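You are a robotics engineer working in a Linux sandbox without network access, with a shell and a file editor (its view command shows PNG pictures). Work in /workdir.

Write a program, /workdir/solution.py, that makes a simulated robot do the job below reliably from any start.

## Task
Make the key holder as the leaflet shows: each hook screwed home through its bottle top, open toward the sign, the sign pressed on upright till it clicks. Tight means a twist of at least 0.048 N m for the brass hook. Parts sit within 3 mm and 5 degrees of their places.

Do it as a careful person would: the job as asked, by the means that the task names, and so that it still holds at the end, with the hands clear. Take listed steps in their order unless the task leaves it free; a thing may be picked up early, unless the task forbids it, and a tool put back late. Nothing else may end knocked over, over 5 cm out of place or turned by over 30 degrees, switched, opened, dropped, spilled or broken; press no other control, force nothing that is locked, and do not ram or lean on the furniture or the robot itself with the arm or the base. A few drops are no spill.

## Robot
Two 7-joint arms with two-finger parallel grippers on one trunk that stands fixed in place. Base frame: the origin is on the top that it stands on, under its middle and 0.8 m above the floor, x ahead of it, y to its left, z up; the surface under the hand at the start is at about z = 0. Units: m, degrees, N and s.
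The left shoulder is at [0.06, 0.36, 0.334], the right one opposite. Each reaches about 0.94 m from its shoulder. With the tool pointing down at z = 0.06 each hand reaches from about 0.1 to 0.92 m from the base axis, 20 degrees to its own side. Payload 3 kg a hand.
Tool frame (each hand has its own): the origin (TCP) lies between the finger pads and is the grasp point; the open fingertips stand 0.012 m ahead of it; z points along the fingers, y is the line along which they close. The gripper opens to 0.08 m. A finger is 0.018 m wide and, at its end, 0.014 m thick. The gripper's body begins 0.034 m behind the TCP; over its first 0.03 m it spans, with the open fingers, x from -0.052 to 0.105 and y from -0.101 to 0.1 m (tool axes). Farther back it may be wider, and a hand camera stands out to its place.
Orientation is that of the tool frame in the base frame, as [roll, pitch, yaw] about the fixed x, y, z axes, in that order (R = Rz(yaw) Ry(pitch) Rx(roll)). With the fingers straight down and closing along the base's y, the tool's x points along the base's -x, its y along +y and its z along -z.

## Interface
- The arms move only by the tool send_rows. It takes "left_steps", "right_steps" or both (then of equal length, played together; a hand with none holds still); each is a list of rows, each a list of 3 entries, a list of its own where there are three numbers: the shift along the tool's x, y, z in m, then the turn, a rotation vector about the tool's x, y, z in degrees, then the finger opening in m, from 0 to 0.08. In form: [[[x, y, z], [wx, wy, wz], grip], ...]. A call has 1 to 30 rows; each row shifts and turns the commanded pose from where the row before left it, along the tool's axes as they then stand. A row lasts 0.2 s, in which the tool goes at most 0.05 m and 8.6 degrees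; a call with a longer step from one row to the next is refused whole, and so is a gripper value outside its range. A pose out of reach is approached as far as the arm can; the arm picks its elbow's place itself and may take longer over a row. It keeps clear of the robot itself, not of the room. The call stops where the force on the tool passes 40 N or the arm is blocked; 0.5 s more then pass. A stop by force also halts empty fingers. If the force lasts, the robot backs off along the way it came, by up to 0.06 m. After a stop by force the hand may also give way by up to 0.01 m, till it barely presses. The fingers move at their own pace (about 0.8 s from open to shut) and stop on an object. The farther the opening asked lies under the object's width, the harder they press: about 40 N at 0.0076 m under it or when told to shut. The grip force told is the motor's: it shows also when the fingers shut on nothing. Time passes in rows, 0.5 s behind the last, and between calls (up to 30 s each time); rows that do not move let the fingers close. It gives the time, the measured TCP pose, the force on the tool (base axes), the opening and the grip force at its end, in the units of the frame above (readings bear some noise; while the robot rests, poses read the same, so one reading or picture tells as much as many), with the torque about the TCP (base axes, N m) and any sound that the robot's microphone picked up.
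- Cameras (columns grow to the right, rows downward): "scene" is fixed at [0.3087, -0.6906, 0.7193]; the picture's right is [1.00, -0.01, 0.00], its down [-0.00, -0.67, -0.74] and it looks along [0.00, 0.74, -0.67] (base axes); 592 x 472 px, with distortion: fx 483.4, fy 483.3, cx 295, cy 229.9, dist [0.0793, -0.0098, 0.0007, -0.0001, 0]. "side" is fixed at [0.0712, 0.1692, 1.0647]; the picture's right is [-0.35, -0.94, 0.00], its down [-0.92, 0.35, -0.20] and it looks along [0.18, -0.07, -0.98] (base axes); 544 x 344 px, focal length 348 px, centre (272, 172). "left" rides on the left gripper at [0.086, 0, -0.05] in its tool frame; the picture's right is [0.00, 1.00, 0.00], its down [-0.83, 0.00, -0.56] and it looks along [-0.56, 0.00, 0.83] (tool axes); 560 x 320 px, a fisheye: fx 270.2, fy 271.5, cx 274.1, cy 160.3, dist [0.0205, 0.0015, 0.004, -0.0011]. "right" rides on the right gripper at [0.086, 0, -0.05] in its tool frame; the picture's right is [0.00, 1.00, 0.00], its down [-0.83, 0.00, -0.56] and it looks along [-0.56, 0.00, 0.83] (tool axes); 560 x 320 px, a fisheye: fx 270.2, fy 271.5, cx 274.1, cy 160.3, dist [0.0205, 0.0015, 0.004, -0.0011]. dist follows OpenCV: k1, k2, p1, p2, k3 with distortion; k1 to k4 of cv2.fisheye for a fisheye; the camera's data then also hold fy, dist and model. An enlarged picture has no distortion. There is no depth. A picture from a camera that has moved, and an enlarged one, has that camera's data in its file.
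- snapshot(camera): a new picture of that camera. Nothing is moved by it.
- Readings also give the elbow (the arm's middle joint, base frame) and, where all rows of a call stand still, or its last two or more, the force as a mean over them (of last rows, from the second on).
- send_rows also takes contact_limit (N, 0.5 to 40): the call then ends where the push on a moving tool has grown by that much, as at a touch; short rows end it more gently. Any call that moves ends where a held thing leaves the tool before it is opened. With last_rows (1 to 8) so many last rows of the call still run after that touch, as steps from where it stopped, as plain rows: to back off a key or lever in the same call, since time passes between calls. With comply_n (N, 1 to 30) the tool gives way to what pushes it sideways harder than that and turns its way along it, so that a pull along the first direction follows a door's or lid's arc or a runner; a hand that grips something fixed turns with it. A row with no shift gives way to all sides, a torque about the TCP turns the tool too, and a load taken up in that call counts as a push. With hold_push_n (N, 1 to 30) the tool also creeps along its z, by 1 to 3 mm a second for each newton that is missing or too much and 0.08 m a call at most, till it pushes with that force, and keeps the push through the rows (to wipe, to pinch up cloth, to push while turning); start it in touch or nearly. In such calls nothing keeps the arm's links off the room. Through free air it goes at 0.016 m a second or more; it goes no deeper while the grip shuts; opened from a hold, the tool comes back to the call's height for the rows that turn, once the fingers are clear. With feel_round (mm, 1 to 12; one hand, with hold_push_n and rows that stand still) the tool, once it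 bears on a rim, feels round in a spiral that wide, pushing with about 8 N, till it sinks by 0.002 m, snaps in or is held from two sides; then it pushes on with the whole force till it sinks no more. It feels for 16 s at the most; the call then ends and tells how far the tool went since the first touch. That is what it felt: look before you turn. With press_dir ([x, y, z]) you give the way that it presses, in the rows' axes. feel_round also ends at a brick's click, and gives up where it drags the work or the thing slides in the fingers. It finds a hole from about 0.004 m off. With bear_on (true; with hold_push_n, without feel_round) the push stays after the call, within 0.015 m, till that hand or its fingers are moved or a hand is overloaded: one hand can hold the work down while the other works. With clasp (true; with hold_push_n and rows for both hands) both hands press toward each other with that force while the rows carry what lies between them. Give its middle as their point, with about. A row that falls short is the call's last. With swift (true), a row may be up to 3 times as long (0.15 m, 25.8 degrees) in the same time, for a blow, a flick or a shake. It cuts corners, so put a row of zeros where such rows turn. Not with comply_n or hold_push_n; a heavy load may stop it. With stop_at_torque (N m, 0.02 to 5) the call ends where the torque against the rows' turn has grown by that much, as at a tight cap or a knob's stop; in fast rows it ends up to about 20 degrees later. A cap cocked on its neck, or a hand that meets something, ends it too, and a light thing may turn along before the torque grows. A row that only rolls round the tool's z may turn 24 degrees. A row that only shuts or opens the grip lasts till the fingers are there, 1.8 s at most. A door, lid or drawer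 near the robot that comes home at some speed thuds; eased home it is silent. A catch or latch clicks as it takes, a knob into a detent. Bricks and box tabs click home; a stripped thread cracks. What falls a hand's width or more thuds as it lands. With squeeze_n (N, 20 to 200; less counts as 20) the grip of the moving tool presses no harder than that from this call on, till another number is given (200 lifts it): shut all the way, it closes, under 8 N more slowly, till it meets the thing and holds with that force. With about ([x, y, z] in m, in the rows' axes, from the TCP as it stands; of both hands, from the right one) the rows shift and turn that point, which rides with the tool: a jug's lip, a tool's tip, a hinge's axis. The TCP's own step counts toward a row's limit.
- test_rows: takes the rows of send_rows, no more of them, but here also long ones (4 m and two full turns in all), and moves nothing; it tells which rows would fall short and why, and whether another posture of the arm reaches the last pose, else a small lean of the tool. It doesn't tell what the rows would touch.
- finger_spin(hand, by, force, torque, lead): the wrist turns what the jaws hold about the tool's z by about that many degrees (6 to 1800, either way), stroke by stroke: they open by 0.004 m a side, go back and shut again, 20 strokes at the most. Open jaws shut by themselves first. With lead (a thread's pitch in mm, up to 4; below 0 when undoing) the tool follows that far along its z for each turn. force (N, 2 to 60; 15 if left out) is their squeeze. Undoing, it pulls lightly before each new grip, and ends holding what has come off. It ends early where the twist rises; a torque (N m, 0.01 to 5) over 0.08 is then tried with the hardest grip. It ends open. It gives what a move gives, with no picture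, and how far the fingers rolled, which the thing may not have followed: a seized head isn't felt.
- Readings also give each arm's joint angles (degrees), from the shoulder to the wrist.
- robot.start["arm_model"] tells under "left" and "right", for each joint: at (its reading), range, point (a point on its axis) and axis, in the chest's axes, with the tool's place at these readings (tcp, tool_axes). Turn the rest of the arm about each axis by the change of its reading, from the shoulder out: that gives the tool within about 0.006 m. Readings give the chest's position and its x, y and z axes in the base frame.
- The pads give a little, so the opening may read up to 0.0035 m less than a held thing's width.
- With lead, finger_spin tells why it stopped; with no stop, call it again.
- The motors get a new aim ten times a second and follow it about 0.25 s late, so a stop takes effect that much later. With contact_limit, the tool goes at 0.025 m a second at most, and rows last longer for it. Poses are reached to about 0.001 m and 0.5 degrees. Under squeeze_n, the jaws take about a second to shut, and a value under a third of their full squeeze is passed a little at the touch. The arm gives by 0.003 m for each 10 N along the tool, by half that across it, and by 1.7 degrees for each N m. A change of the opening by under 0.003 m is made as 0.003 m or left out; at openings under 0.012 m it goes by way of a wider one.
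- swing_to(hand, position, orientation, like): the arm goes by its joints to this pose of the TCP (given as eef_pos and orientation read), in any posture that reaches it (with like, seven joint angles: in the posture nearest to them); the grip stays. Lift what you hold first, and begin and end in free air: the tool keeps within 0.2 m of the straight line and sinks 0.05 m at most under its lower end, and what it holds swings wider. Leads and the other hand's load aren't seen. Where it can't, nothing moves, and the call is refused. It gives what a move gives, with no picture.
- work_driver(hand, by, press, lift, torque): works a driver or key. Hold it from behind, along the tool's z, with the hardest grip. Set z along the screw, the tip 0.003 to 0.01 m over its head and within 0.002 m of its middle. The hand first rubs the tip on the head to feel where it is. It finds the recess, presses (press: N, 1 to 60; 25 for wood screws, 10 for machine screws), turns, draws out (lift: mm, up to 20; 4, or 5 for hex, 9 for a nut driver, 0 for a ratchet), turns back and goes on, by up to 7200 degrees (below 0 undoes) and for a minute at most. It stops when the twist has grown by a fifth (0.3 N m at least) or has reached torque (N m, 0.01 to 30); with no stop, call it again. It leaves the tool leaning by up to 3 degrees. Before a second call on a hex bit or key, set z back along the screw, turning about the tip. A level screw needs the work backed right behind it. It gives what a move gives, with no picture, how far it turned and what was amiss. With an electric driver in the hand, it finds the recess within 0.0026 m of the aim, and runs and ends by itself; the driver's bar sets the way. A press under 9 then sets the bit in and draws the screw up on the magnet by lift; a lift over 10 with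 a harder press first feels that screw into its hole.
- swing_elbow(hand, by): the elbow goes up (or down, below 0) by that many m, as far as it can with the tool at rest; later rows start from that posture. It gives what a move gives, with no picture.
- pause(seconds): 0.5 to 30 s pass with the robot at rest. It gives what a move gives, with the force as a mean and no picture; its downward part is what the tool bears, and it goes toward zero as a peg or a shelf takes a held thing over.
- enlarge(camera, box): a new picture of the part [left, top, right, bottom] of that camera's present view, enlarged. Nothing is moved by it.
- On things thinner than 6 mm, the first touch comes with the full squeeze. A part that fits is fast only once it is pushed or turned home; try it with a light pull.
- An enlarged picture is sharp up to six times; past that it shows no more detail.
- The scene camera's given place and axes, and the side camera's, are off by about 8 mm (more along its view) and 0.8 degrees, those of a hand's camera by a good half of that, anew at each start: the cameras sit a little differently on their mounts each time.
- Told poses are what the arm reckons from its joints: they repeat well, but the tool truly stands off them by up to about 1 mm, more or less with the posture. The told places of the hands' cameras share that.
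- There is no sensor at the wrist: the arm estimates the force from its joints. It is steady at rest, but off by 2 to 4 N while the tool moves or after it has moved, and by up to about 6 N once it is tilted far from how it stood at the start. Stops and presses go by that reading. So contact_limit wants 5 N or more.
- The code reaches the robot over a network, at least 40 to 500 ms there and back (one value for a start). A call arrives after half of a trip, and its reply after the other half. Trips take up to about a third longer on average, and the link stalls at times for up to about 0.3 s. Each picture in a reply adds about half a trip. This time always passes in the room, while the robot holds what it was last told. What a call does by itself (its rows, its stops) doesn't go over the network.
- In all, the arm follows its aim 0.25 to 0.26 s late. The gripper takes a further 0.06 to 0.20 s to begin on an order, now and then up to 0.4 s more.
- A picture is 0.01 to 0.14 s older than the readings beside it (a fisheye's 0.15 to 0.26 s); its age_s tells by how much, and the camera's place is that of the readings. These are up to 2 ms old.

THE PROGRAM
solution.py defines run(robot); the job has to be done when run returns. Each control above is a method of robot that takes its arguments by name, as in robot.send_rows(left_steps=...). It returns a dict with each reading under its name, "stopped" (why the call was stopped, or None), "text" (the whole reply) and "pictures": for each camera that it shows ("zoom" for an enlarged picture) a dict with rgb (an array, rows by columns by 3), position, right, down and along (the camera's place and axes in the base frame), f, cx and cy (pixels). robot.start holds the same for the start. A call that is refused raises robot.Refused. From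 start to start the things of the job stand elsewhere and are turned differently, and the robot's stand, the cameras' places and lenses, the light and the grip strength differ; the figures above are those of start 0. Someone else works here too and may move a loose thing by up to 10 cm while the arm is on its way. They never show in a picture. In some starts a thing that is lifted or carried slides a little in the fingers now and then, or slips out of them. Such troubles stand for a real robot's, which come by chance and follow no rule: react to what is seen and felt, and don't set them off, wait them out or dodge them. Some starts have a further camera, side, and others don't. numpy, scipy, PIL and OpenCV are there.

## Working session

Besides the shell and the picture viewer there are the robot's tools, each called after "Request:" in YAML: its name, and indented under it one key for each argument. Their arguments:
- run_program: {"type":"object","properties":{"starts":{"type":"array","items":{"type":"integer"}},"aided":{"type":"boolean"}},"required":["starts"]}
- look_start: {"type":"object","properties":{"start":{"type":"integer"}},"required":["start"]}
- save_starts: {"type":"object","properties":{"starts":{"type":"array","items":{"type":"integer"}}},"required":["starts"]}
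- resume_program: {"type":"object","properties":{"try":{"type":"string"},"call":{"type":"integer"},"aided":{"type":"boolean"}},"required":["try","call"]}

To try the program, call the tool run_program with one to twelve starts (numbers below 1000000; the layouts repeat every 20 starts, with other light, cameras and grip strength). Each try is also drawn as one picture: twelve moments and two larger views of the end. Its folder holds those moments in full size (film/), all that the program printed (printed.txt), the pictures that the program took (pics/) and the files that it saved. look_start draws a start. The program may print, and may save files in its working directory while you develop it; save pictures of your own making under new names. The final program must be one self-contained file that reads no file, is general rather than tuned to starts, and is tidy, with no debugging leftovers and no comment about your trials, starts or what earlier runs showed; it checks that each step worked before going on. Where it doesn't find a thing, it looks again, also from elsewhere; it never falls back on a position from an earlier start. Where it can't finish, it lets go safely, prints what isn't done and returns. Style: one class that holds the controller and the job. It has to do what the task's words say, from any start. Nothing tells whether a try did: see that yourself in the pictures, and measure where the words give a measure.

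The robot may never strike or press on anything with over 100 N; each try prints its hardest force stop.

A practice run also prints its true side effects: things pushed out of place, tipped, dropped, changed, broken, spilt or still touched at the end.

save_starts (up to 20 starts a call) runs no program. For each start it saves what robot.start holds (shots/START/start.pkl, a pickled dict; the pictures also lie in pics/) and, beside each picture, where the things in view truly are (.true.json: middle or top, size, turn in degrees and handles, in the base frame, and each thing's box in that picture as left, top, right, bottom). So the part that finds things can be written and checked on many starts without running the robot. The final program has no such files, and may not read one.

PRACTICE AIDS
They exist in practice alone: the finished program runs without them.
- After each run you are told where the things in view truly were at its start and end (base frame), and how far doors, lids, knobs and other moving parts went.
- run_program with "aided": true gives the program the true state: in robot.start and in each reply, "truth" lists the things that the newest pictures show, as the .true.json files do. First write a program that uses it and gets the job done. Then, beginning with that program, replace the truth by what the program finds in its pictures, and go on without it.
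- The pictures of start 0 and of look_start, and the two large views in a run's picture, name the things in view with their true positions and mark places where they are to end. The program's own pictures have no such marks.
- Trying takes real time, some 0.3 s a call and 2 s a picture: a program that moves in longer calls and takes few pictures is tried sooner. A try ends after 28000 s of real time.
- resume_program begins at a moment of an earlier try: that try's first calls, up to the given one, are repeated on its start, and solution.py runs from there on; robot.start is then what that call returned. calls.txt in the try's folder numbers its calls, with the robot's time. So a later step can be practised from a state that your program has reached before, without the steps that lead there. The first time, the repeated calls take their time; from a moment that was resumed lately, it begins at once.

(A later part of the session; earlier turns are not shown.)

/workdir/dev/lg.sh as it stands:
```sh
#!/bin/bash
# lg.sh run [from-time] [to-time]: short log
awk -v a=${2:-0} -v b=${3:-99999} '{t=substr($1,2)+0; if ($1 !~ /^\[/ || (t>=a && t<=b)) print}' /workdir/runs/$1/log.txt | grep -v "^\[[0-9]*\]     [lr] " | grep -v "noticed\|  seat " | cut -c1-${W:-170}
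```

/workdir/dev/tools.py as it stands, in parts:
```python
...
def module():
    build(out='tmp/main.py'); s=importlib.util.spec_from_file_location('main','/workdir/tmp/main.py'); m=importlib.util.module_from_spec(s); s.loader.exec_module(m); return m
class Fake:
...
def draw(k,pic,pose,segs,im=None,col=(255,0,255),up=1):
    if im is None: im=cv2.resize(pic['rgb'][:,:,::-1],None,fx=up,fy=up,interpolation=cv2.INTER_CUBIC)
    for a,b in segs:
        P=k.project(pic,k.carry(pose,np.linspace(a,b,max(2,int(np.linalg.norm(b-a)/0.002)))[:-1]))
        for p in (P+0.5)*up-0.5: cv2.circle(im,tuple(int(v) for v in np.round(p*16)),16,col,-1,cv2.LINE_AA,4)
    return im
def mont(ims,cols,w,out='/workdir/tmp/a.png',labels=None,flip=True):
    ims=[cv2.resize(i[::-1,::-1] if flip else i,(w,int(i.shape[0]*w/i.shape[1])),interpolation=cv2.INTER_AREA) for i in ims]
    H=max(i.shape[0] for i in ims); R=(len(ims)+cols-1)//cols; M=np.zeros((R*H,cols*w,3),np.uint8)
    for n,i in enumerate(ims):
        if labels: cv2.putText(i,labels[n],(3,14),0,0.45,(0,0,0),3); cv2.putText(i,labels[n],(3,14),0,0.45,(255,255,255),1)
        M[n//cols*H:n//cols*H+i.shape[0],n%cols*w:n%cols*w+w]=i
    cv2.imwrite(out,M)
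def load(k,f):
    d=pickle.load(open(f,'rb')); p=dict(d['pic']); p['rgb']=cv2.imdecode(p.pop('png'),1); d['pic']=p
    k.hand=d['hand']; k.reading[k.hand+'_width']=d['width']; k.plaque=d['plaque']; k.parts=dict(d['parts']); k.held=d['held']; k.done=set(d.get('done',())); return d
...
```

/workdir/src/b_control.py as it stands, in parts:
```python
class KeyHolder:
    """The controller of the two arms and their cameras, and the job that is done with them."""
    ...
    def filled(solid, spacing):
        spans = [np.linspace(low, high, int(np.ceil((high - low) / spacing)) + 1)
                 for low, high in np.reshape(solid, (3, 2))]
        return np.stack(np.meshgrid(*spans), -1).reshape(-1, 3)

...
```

Request:
run_program:
  starts: [31,32,28,23]
  aided: true

```text
start 31: the program ran to its end; ended at 483 s after 258 calls; force stops 2, the hardest at 40 N; side effects: none; picture: runs/023_start31/film.png
truly, at the start (base frame, m): drilled red top middle [0.308, 0.219, 0.015], turned -88.0 degrees; drilled orange top middle [0.397, 0.212, 0.015], turned -74.0 degrees; drilled yellow top middle [0.284, 0.319, 0.011], turned -94.0 degrees; drilled green top middle [0.462, 0.276, 0.015], turned -148.0 degrees; drilled blue top middle [0.339, 0.27, 0.015], turned -134.0 degrees; brass hook middle [0.425, 0.11, 0.061], turned -90.0 degrees; brass hook middle [0.425, 0.035, 0.061], turned -90.0 degrees; brass hook middle [0.425, -0.04, 0.061], turned -90.0 degrees; brass hook middle [0.425, -0.115, 0.061], turned -90.0 degrees; brass hook middle [0.425, -0.19, 0.061], turned -90.0 degrees; white sign middle [0.209, -0.084, 0.016], turned -89.0 degrees; key holder leaflet middle [0.651, 0.139, 0.133], turned -98.0 degrees; silver top board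 middle [0.36, 0.595, 0.024], turned -88.0 degrees; wooden hanger middle [0.668, 0.599, 0.006], turned -88.0 degrees; key holder board middle [0.33, -0.04, 0.017], turned -90.0 degrees
truly, at the end (base frame, m): drilled red top middle [0.273, 0.111, 0.029], turned -88.0 degrees; drilled orange top middle [0.273, 0.036, 0.029], turned -74.0 degrees; drilled yellow top middle [0.273, -0.039, 0.029], turned -138.0 degrees; drilled green top middle [0.462, 0.276, 0.015], turned -148.0 degrees; drilled blue top middle [0.339, 0.27, 0.015], turned -134.0 degrees; brass hook middle [0.425, 0.11, 0.061], turned -90.0 degrees; brass hook middle [0.425, 0.035, 0.061], turned -90.0 degrees; brass hook middle [0.425, -0.04, 0.061], turned -90.0 degrees; brass hook middle [0.425, -0.115, 0.061], turned -90.0 degrees; brass hook middle [0.425, -0.19, 0.061], turned -90.0 degrees; white sign middle [0.209, -0.084, 0.016], turned -89.0 degrees; direction switch middle [0.483, -0.559, 0.16], slid to 0.0 (shut 0.0, open 0.008); bit holder middle [0.57, -0.601, 0.189], turned to 0.0 degrees (shut 0.0, open 360.0); cordless screwdriver middle [0.488, -0.557, 0.13], turned -28.0 degrees; screwdriver trigger middle [0.498, -0.562, 0.14], slid to -0.0 (shut 0.0, open 0.008); silver top board middle [0.36, 0.595, 0.024], turned -88.0 degrees
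truly, parts that move: bit holder turns from 0 (shut) to 360 (open) degrees: 0 at the start, 0 to 0 on the way, 0 at the end; screwdriver trigger slides from 0 (shut) to 8 (open) mm: -0 at the start, -0 to -0 on the way, -0 at the end; direction switch slides from 0 (shut) to 8 (open) mm: 0 at the start, 0 to 0 on the way, 0 at the end
[224] TROUBLE RuntimeError('the fingers met something at the green top')
[255] TROUBLE RuntimeError('the fingers met something at the green top')
[283] TROUBLE RuntimeError('the fingers met something at the green top')
[315] TROUBLE RuntimeError('the fingers met something at the green top')
[342] TROUBLE RuntimeError('the fingers met something at the green top')
[371] TROUBLE RuntimeError('the fingers met something at the green top')
Not done: the green top is not in place; the blue top is not in place; the sign is not in place; the red hook is not in place; the orange hook is not in place; the yellow hook is not in place; the green hook is not in place; the blue hook is not in place.

start 32: the program ran to its end; ended at 2075 s after 995 calls; force stops 0; side effects: none; picture: runs/023_start32/film.png
truly, at the start (base frame, m): drilled red top middle [0.178, 0.154, 0.012], turned 173.0 degrees; drilled orange top middle [0.18, 0.317, 0.013], turned 6.0 degrees; drilled yellow top middle [0.424, 0.321, 0.015], turned 55.0 degrees; drilled green top middle [0.398, 0.243, 0.015], turned 60.0 degrees; drilled blue top middle [0.241, 0.33, 0.015], turned 132.0 degrees; brass hook middle [0.425, 0.16, 0.061], turned -90.0 degrees; brass hook middle [0.425, 0.085, 0.061], turned -90.0 degrees; brass hook middle [0.425, 0.01, 0.061], turned -90.0 degrees; brass hook middle [0.425, -0.065, 0.061], turned -90.0 degrees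; brass hook middle [0.425, -0.14, 0.061], turned -90.0 degrees; white sign middle [0.3, -0.349, 0.013], turned -179.0 degrees; key holder leaflet middle [0.614, 0.116, 0.133], turned -90.0 degrees; silver top board middle [0.36, 0.645, 0.024], turned -88.0 degrees; wooden hanger middle [0.668, 0.649, 0.006], turned -88.0 degrees; key holder board middle [0.33, 0.01, 0.017], turned -90.0 degrees; teal plaque middle [0.295, 0.01, 0.022], turned -90.0 degrees
truly, at the end (base frame, m): drilled red top middle [0.273, 0.161, 0.029], turned 144.0 degrees; drilled orange top middle [0.273, 0.086, 0.029], turned -88.0 degrees; drilled yellow top middle [0.273, 0.011, 0.029], turned 10.0 degrees; drilled green top middle [0.273, -0.064, 0.029], turned 15.0 degrees; drilled blue top middle [0.274, -0.139, 0.029], turned 99.0 degrees; brass hook middle [0.273, 0.161, 0.063], turned -90.0 degrees; brass hook middle [0.273, 0.086, 0.063], turned -90.0 degrees; brass hook middle [0.273, 0.011, 0.063], turned -90.0 degrees; brass hook middle [0.273, -0.064, 0.063], turned -89.0 degrees; brass hook middle [0.274, -0.139, 0.063], turned -90.0 degrees; white sign middle [0.327, 0.011, 0.034], turned -90.0 degrees; bit holder middle [0.57, -0.551, 0.189], turned to 0.0 degrees (shut 0.0, open 360.0); direction switch middle [0.483, -0.509, 0.16], slid to 0.0 (shut 0.0, open 0.008); cordless screwdriver middle [0.488, -0.507, 0.13], turned -28.0 degrees; screwdriver trigger middle [0.498, -0.512, 0.14], slid to -0.0 (shut 0.0, open 0.008); silver top board middle [0.36, 0.645, 0.024], turned -88.0 degrees
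truly, parts that move: bit holder turns from 0 (shut) to 360 (open) degrees: 0 at the start, 0 to 0 on the way, 0 at the end; direction switch slides from 0 (shut) to 8 (open) mm: 0 at the start, 0 to 0 on the way, 0 at the end; screwdriver trigger slides from 0 (shut) to 8 (open) mm: -0 at the start, -0 to -0 on the way, -0 at the end
[408] TROUBLE RuntimeError("the sign doesn't show clearly")
[522] TROUBLE RuntimeError("the sign doesn't show clearly")
[637] TROUBLE RuntimeError("the sign doesn't show clearly")
[749] TROUBLE RuntimeError("the sign doesn't show clearly")
[861] TROUBLE RuntimeError("the sign doesn't show clearly")
[975] TROUBLE RuntimeError("the sign doesn't show clearly")
The key holder is made.

start 28: the program ran to its end; ended at 1054 s after 506 calls; force stops 0; side effects: none; picture: runs/023_start28/film.png
truly, at the start (base frame, m): drilled red top middle [0.386, 0.192, 0.015], turned 47.0 degrees; drilled orange top middle [0.379, 0.107, 0.015], turned -7.0 degrees; drilled yellow top middle [0.189, 0.252, 0.015], turned 41.0 degrees; drilled green top middle [0.215, 0.158, 0.015], turned 168.0 degrees; drilled blue top middle [0.326, 0.254, 0.015], turned -11.0 degrees; brass hook middle [0.425, 0.06, 0.061], turned -90.0 degrees; brass hook middle [0.425, -0.015, 0.061], turned -90.0 degrees; brass hook middle [0.425, -0.09, 0.061], turned -90.0 degrees; brass hook middle [0.425, -0.165, 0.061], turned -90.0 degrees; brass hook middle [0.425, -0.24, 0.061], turned -90.0 degrees; white sign middle [0.3, -0.405, 0.016], turned 76.0 degrees; key holder leaflet middle [0.688, 0.014, 0.133], turned -98.0 degrees; key holder board middle [0.33, -0.09, 0.017], turned -90.0 degrees; orange spray button middle [0.77, -0.57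, 0.19], slid to -0.0 (shut 0.0, open 0.003); cordless screwdriver middle [0.488, -0.607, 0.13], turned -28.0 degrees; teal plaque middle [0.295, -0.09, 0.022], turned -90.0 degrees
truly, at the end (base frame, m): drilled red top middle [0.274, 0.061, 0.029], turned 56.0 degrees; drilled orange top middle [0.275, -0.014, 0.029], turned 7.0 degrees; drilled yellow top middle [0.274, -0.089, 0.029], turned -94.0 degrees; drilled green top middle [0.274, -0.164, 0.029], turned 50.0 degrees; drilled blue top middle [0.274, -0.239, 0.029], turned -55.0 degrees; brass hook middle [0.274, 0.061, 0.063], turned -90.0 degrees; brass hook middle [0.274, -0.014, 0.063], turned -90.0 degrees; brass hook middle [0.274, -0.089, 0.063], turned -90.0 degrees; brass hook middle [0.274, -0.164, 0.063], turned -90.0 degrees; brass hook middle [0.274, -0.239, 0.063], turned -90.0 degrees; white sign middle [0.328, -0.089, 0.034], turned -90.0 degrees; cordless screwdriver middle [0.488, -0.607, 0.13], turned -28.0 degrees; bit holder middle [0.57, -0.651, 0.189], turned to 0.0 degrees (shut 0.0, open 360.0); battery pack middle [0.487, -0.607, 0.03], turned -28.0 degrees; silver top board middle [0.36, 0.545, 0.024], turned -88.0 degrees; orange spray button middle [0.77, -0.57, 0.19], slid to -0.0 (shut 0.0, open 0.003)
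truly, parts that move: orange spray button slides from 0 (shut) to 3 (open) mm: -0 at the start, -0 to -0 on the way, -0 at the end; direction switch slides from 0 (shut) to 8 (open) mm: 0 at the start, 0 to 0 on the way, 0 at the end; bit holder turns from 0 (shut) to 360 (open) degrees: 0 at the start, 0 to 0 on the way, 0 at the end
[155] TROUBLE RuntimeError('a pose was out of reach')
The key holder is made.

start 23: the program ran to its end; ended at 1060 s after 499 calls; force stops 0; side effects: none; picture: runs/023_start23/film.png
truly, at the start (base frame, m): drilled red top middle [0.302, 0.266, 0.012], turned -35.0 degrees; drilled orange top middle [0.187, -0.034, 0.015], turned -23.0 degrees; drilled yellow top middle [0.201, 0.029, 0.015], turned 44.0 degrees; drilled green top middle [0.37, 0.142, 0.015], turned 95.0 degrees; drilled blue top middle [0.179, 0.213, 0.012], turned 37.0 degrees; brass hook middle [0.425, 0.06, 0.061], turned -90.0 degrees; brass hook middle [0.425, -0.015, 0.061], turned -90.0 degrees; brass hook middle [0.425, -0.09, 0.061], turned -90.0 degrees; brass hook middle [0.425, -0.165, 0.061], turned -90.0 degrees; brass hook middle [0.425, -0.24, 0.061], turned -90.0 degrees; white sign middle [0.398, -0.364, 0.016], turned -125.0 degrees; key holder leaflet middle [0.648, 0.057, 0.133], turned -94.0 degrees; cordless screwdriver middle [0.488, -0.607, 0.13], turned -28.0 degrees; direction switch middle [0.483, -0.609, 0.16], slid to 0.0 (shut 0.0, open 0.008); orange spray button middle [0.77, -0.57, 0.19], slid to -0.0 (shut 0.0, open 0.003); screwdriver trigger middle [0.498, -0.612, 0.14], slid to -0.0 (shut 0.0, open 0.008)
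truly, at the end (base frame, m): drilled red top middle [0.274, 0.062, 0.029], turned -54.0 degrees; drilled orange top middle [0.274, -0.014, 0.029], turned -37.0 degrees; drilled yellow top middle [0.274, -0.089, 0.029], turned 29.0 degrees; drilled green top middle [0.274, -0.163, 0.029], turned 63.0 degrees; drilled blue top middle [0.274, -0.239, 0.029], turned 154.0 degrees; brass hook middle [0.273, 0.061, 0.063], turned -90.0 degrees; brass hook middle [0.274, -0.014, 0.063], turned -90.0 degrees; brass hook middle [0.274, -0.089, 0.063], turned -90.0 degrees; brass hook middle [0.274, -0.164, 0.063], turned -89.0 degrees; brass hook middle [0.274, -0.239, 0.063], turned -89.0 degrees; white sign middle [0.327, -0.089, 0.034], turned -90.0 degrees; cordless screwdriver middle [0.488, -0.607, 0.13], turned -28.0 degrees; bit holder middle [0.57, -0.651, 0.189], turned to 0.0 degrees (shut 0.0, open 360.0); battery pack middle [0.487, -0.607, 0.03], turned -28.0 degrees; silver top board middle [0.36, 0.545, 0.024], turned -88.0 degrees; orange spray button middle [0.77, -0.57, 0.19], slid to -0.0 (shut 0.0, open 0.003)
truly, parts that move: direction switch slides from 0 (shut) to 8 (open) mm: 0 at the start, 0 to 0 on the way, 0 at the end; orange spray button slides from 0 (shut) to 3 (open) mm: -0 at the start, -0 to -0 on the way, -0 at the end; screwdriver trigger slides from 0 (shut) to 8 (open) mm: -0 at the start, -0 to -0 on the way, -0 at the end; bit holder turns from 0 (shut) to 360 (open) degrees: 0 at the start, 0 to 0 on the way, 0 at the end
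The key holder is made.
```

```bash
cd /workdir; dev/lg.sh 023_start31 150 260; grep -n "contact\| C at\|STOP\|force" runs/023_start31/log.txt | awk -F'[][]' '$2>205 && $2<260' | cut -c1-200; grep -i "40 N\|passed" runs/023_start31/log.txt | cut -c1-260
```

```text
[163] == -> False
[163] == seat_top yellow call 93
[166]  #20 top yellow  [245.5 210.4  15.1] tilt 0.2 err [ 0.5 -0.6  0.1] ttilt 0 share 0.97 
[178]  picked yellow right tilt 0 lean 0 heading 60 w 0.0292
[182]  #21 top yellow held [272.8 -40.1  66.3] tilt 0.4 err [-0.2 -0.1 -0.7] ttilt 0 share 1.00 slid [-0.1 -0.  -0.2]
[192]  #24 top yellow  [274.  -39.4  29.4] tilt 0.4 err [ 1.  -0.4  0.4] ttilt 0 share 0.98 
[192] == -> True
[192] == seat_top green call 114
[192]   refused 0 of 0 [] FAILED
[198]  #26 top green  [462.2 275.5  15.4] tilt 1.2 err [ 0.2 -0.5  0.4] ttilt 0 share 0.89 
[203]  #28 top green  [462.5 275.6  15.6] tilt 2.9 err [ 0.5 -0.4  0.6] ttilt 0 share 0.92 
[203]   refused 0 of 0 [] FAILED
[224] TROUBLE RuntimeError('the fingers met something at the green top')
[224] == -> False
[224] == seat_top green call 129
[224]   refused 0 of 0 [] FAILED
[228]  #30 top green  [462.3 275.4  15.7] tilt 1.4 err [ 0.3 -0.6  0.7] ttilt 0 share 0.89 
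[234]  #32 top green  [462.4 275.5  15.4] tilt 2.8 err [ 0.4 -0.5  0.4] ttilt 0 share 0.94 
[234]   refused 0 of 0 [] FAILED
[255] TROUBLE RuntimeError('the fingers met something at the green top')
[255] == -> False
[255] == seat_top green call 144
[255]   refused 0 of 0 [] FAILED
[259]  #34 top green  [462.2 275.4  15.3] tilt 1.4 err [ 0.2 -0.6  0.3] ttilt 0 share 0.88 
54:[222]     r 5 C at [458.2 271.8  44.1] off [-4.7 -4.2 17.2] F [-2.6, -1.1, 2.8] w 0.0378 Tz -0.17 hd 44.8 STOP 3 (right
55:[223]     r 5 C at [458.3 271.7  44.1] off [-4.6 -4.3 17.2] F [-1.1, 0.2, 2.6] w 0.0378 Tz 0.05 hd 44.8 STOP 3 (right
63:[253]     r 5 C at [458.6 271.1  43.8] off [-4.2 -4.8 17.2] F [-2.5, 1.4, 2.2] w 0.038 Tz -0.1 hd 44.7 STOP 3 (right
64:[254]     r 5 C at [458.4 270.8  43.9] off [-4.4 -5.1 17.3] F [-2.3, -1.5, 1.1] w 0.038 Tz -0.13 hd 45.2 STOP 3 (right
[395]     r 3  at [457.7 271.   44. ] off [-0.6 -0.2  0.7] F [-2.3, 0.5, 0.7] w 0.0384 Tz -0.1 hd 45.0 stops so far: 1, the hardest at 40 N STOP 3 (right hand): the force on the tool passed its limit at 40 N (the readings are from after the stop); the commande
[395] TROUBLE RuntimeError('STOP 3 (right hand): the force on the tool passed its limit at 40 N (the readings are from after the stop); the commanded pose is now the measured one')
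[420]     r 5 C at [459.2 270.9  43.8] off [-3.9 -5.1 16.9] F [-2.2, -0.2, 1.5] w 0.0388 Tz -0.2 hd 44.9 stops so far: 1, the hardest at 40 N STOP 2 (right
[422]     r 5 C at [458.5 272.1  43.9] off [-4.6 -3.9 17. ] F [-2.5, 1.2, 1.5] w 0.0386 Tz -0.22 hd 44.9 stops so far: 1, the hardest at 40 N STOP 3 (right
[450]     r 5 C at [458.9 271.3  43.9] off [-4.4 -4.8 17.4] F [-2.2, -1.0, 1.5] w 0.038 Tz -0.09 hd 45.0 stops so far: 1, the hardest at 40 N STOP 3 (right
[451]     r 5 C at [458.3 271.1  44. ] off [-5.  -5.  17.5] F [-1.8, -0.9, 0.6] w 0.038 Tz -0.2 hd 45.0 stops so far: 1, the hardest at 40 N STOP 3 (right
[474]     r 3  at [456.6 270.9  43.9] off [-1.8 -0.4  0.5] F [-1.4, 0.1, 1.2] w 0.0385 Tz -0.02 hd 45.3 stops so far: 2, the hardest at 40 N STOP 3 (right hand): the force on the tool passed its limit at 40 N (the readings are from after the stop); the command
[474] TROUBLE RuntimeError('STOP 3 (right hand): the force on the tool passed its limit at 40 N (the readings are from after the stop); the commanded pose is now the measured one')
```

```bash
cd /workdir && dev/lg.sh 023_start32 270 410 | head -30; echo ...;  dev/lg.sh 023_start32 1150 1450 | tail -32 | head -24
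```

```text
[275]  #32 top blue  [239.7 330.6  15.4] tilt 0.6 err [-1.3  0.6  0.4] ttilt 0 share 0.99 
[286]  picked blue right tilt 0 lean 0 heading -15 w 0.0288
[292]  #33 top blue held [ 270.6 -138.7   66.8] tilt 0.9 err [-1.4  1.3 -0.2] ttilt 1 share 1.00 slid [-0.7 -0.5 -0.1]
[302]  #36 top blue  [ 273.1 -139.4   29.6] tilt 0.6 err [-0.9  0.6  0.6] ttilt 0 share 0.98 
[302] == -> True
[302] == mount_sign sign call 174
[302]   refused 0 of 0 [] FAILED
[308]  #38 sign  [ 300.3 -348.    12.2] tilt 22.4 yaw -179.0 err [ 0.3  1.  -0.8] ttilt 23 tyaw -179.0 share 0.90
[318]   refused 4 of 26 ['l [ 0.263 -0.354  0.024] t6 [ 0.68 75.89]', 'l [ 0.3   -0.353  0.024] t6 [  0.69 253.22]'] 
[323]  #40 sign  [ 301.3 -348.5   12.7] tilt 23.3 yaw -179.1 err [ 1.3  0.5 -0.3] ttilt 23 tyaw -179.0 share 0.88
[332]   refused 3 of 29 ['l [ 0.264 -0.353  0.023] t7 [ 0.69 75.64]', 'l [ 0.301 -0.353  0.023] t7 [  0.7  252.98]'] 
[337]  #42 sign  [ 301.2 -348.4   12.6] tilt 23.3 yaw -179.1 err [ 1.2  0.6 -0.4] ttilt 23 tyaw -179.0 share 0.88
[346]   refused 3 of 29 ['l [ 0.264 -0.353  0.023] t7 [ 0.69 75.66]', 'l [ 0.301 -0.353  0.023] t7 [  0.7  253.01]'] 
[351]  #44 sign  [ 301.3 -348.4   12.9] tilt 23.3 yaw -179.0 err [ 1.3  0.6 -0.1] ttilt 23 tyaw -179.0 share 0.86
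[361]   refused 3 of 29 ['l [ 0.264 -0.353  0.023] t7 [ 0.69 75.7 ]', 'l [ 0.301 -0.353  0.023] t7 [  0.7  253.05]'] 
[366]  #46 sign  [ 301.2 -348.4   12.6] tilt 23.3 yaw -179.0 err [ 1.2  0.6 -0.4] ttilt 23 tyaw -179.0 share 0.88
[375]   refused 3 of 29 ['l [ 0.264 -0.353  0.023] t7 [ 0.69 75.69]', 'l [ 0.301 -0.353  0.023] t7 [  0.7  253.04]'] 
[380]  #48 sign  [ 301.3 -348.5   12.8] tilt 23.3 yaw -179.0 err [ 1.3  0.5 -0.2] ttilt 23 tyaw -179.0 share 0.88
[389]   refused 3 of 29 ['l [ 0.264 -0.353  0.023] t7 [ 0.69 75.73]', 'l [ 0.301 -0.353  0.023] t7 [  0.7  253.08]'] 
[394]  #50 sign  [ 301.2 -348.2   12.9] tilt 23.1 yaw -179.0 err [ 1.2  0.8 -0.1] ttilt 23 tyaw -179.0 share 0.85
[403]   refused 3 of 30 ['l [ 0.264 -0.353  0.023] t7 [ 0.69 75.71]', 'l [ 0.301 -0.353  0.023] t7 [  0.7  253.05]'] 
[408]  #52 sign  [ 301.2 -348.2   12.8] tilt 23.1 yaw -179.0 err [ 1.2  0.8 -0.2] ttilt 23 tyaw -179.0 share 0.87
[408] TROUBLE RuntimeError("the sign doesn't show clearly")
[408] == -> False
[408] == mount_sign sign call 234
...
[1158]   refused 3 of 30 ['l [ 0.264 -0.353  0.023] t7 [ 0.69 75.71]', 'l [ 0.301 -0.352  0.023] t7 [  0.7  253.06]'] 
[1163]  #158 sign  [ 301.2 -348.4   12.6] tilt 23.2 yaw -179.0 err [ 1.2  0.6 -0.4] ttilt 23 tyaw -179.0 share 0.87
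[1172]   refused 3 of 30 ['l [ 0.264 -0.353  0.023] t7 [ 0.69 75.72]', 'l [ 0.301 -0.353  0.023] t7 [  0.7  253.06]'] 
[1177]  #160 sign  [ 301.3 -348.4   12.4] tilt 23.3 yaw -179.0 err [ 1.3  0.6 -0.6] ttilt 23 tyaw -179.0 share 0.88
[1188]  picked sign right tilt 16 lean 22 heading -173 w 0.0293
[1188]  put down
[1203] == -> False
[1203] == mount_sign sign call 677
[1206]  #162 sign  [ 357.9 -268.5   16.3] tilt 0.2 yaw -146.8 err [0.9 1.5 0.3] ttilt 0 tyaw -147.0 share 0.96
[1215]  picked sign right tilt 0 lean 0 heading -147 w 0.0293
[1218]  #163 sign held [280.8  12.   84. ] tilt 0.4 yaw -89.4 err [-0.2  2.  -0. ] ttilt 0 tyaw -89.0 share 0.98
[1218]  #164 pegs (([-0.7,  0.8,  0.8]), (-89.86))
[1231]  #166 sign  [327.1  12.3  35.7] tilt 0.9 yaw -90.1 err [0.1 1.3 0.7] ttilt 0 tyaw -90.0 share 0.95
[1251] == -> True
[1251] == fix_hook red hook call 709
[1257]  #167 hook  (([-0.8, -1.5,  0.2]), ([ 0.4,  0.8, -0.4]), 'tip', ([423.1, 160.6,  11.2]), 'yaw -0.3') share 0.76 ([0.425, 0.16, 0.061], -90.0, 0)
[1268]  #168 hook held (([0. , 0.2, 1.2]), ([0.5, 0.4, 0.6]), 'tip', ([273.1, 129.9,  48.5]), 'yaw 0.6') share 0.84 ([0.274, 0.129, 0.097], -90.0, 0)
[1268]  #169 top red held [271.9 162.   28.8] tilt 1.1 err [-1.1  1.  -0.2] ttilt 0 share 0.84 slid [-1.2  0.8  0. ]
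[1409]  #170 hook  (([1.1, 0.7, 0.4]), ([ 0.2, -0.8,  0.1]), 'tip', ([274.3, 163.1,  13.4]), 'yaw 0.2') share 0.87 ([0.272, 0.161, 0.063], -90.0, 0)
[1409] == -> True
[1409] == fix_hook orange hook call 765
[1416]  #171 hook  (([-0.5, -1.3,  0.1]), ([-0.2,  0.8,  0.5]), 'tip', ([423.4,  84.7,  11.1]), 'yaw 0.5') share 0.83 ([0.425, 0.085, 0.061], -90.0, 0)
[1428]  #172 hook held (([ 0.1, -0.4,  0.9]), ([0.7, 0.6, 0.7]), 'tip', ([273.3,  55.4,  48.4]), 'yaw 0.6') share 0.91 ([0.274, 0.055, 0.097], -90.0, 0)
[1428]  #173 top orange held [271.6  86.7  28.9] tilt 0.8 err [-0.4  0.7 -0.1] ttilt 0 share 0.82 slid [-1.6  0.5  0.1]
```

```bash
cd /workdir && grep "cal " runs/023_start*/log.txt | cut -c6-140; cat > tmp/t16.py <<'E'
import sys; sys.path.insert(0,'/workdir/dev')
from tools import *
m=module(); k=m.KeyHolder(Fake(11)); ims=[];lab=[]
def box(s):
    c=k.filled(s,9); return np.array([(a,b) for i,a in enumerate(c) for b in c[i+1:] if (np.abs(a-b)>1e-9).sum()==1])
for f in ('023_start31/d026_top','023_start31/d028_top','023_start31/d025_wide','023_start31/d027_wide'):
    d=load(k,'runs/'+f+'.pkl'); p=d['pic']; im=None
    up=1 if 'top' in f else 2
    for s in m.FITTINGS+[m.BOARD,m.PLAQUE]:
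        segs=[(a,b) for a,b in box(s)]
        im=draw(k,p,k.plaque,segs,im,up=up)
    ims.append(im); lab.append(f)
mont(ims,2,760,labels=lab)
E
python3 tmp/t16.py
```

```text
023_start23/log.txt:[23] cal left [ 1.7 -2.6  9.7] [-0.45 -0.14  0.17] plaque [295.  -88.6  -0.1] -0.03
023_start23/log.txt:[45] cal right [-2.1  1.5 10.6] [-0.31  0.05  0.33] plaque [294.6 -90.1  -0.5] 0.2
023_start28/log.txt:[23] cal left [ 2.8  1.  -9.4] [ 0.33 -0.28  0.09] plaque [295.5 -90.   -0.5] 0.02
023_start28/log.txt:[45] cal right [ 1.6 -2.5 -4.9] [-0.73  0.08  0.03] plaque [294.6 -89.3  -0.4] 0.12
023_start31/log.txt:[27] cal left [-0.8  2.8  0.9] [-0.16  0.07  0.02] plaque [295.5 -40.2  -0.4] -0.11
023_start31/log.txt:[52] cal right [2.  5.8 1.9] [-0.61  0.46 -0.25] plaque [295.1 -40.   -0.1] -0.01
023_start32/log.txt:[27] cal left [0.6 0.7 1.6] [-0.58 -0.47 -0.15] plaque [295.4  11.    0.1] -0.05
023_start32/log.txt:[52] cal right [ 2.3 -0.1  8.5] [ 0.78  0.18 -0.21] plaque [295.3  11.3  -0.2] 0.03
```

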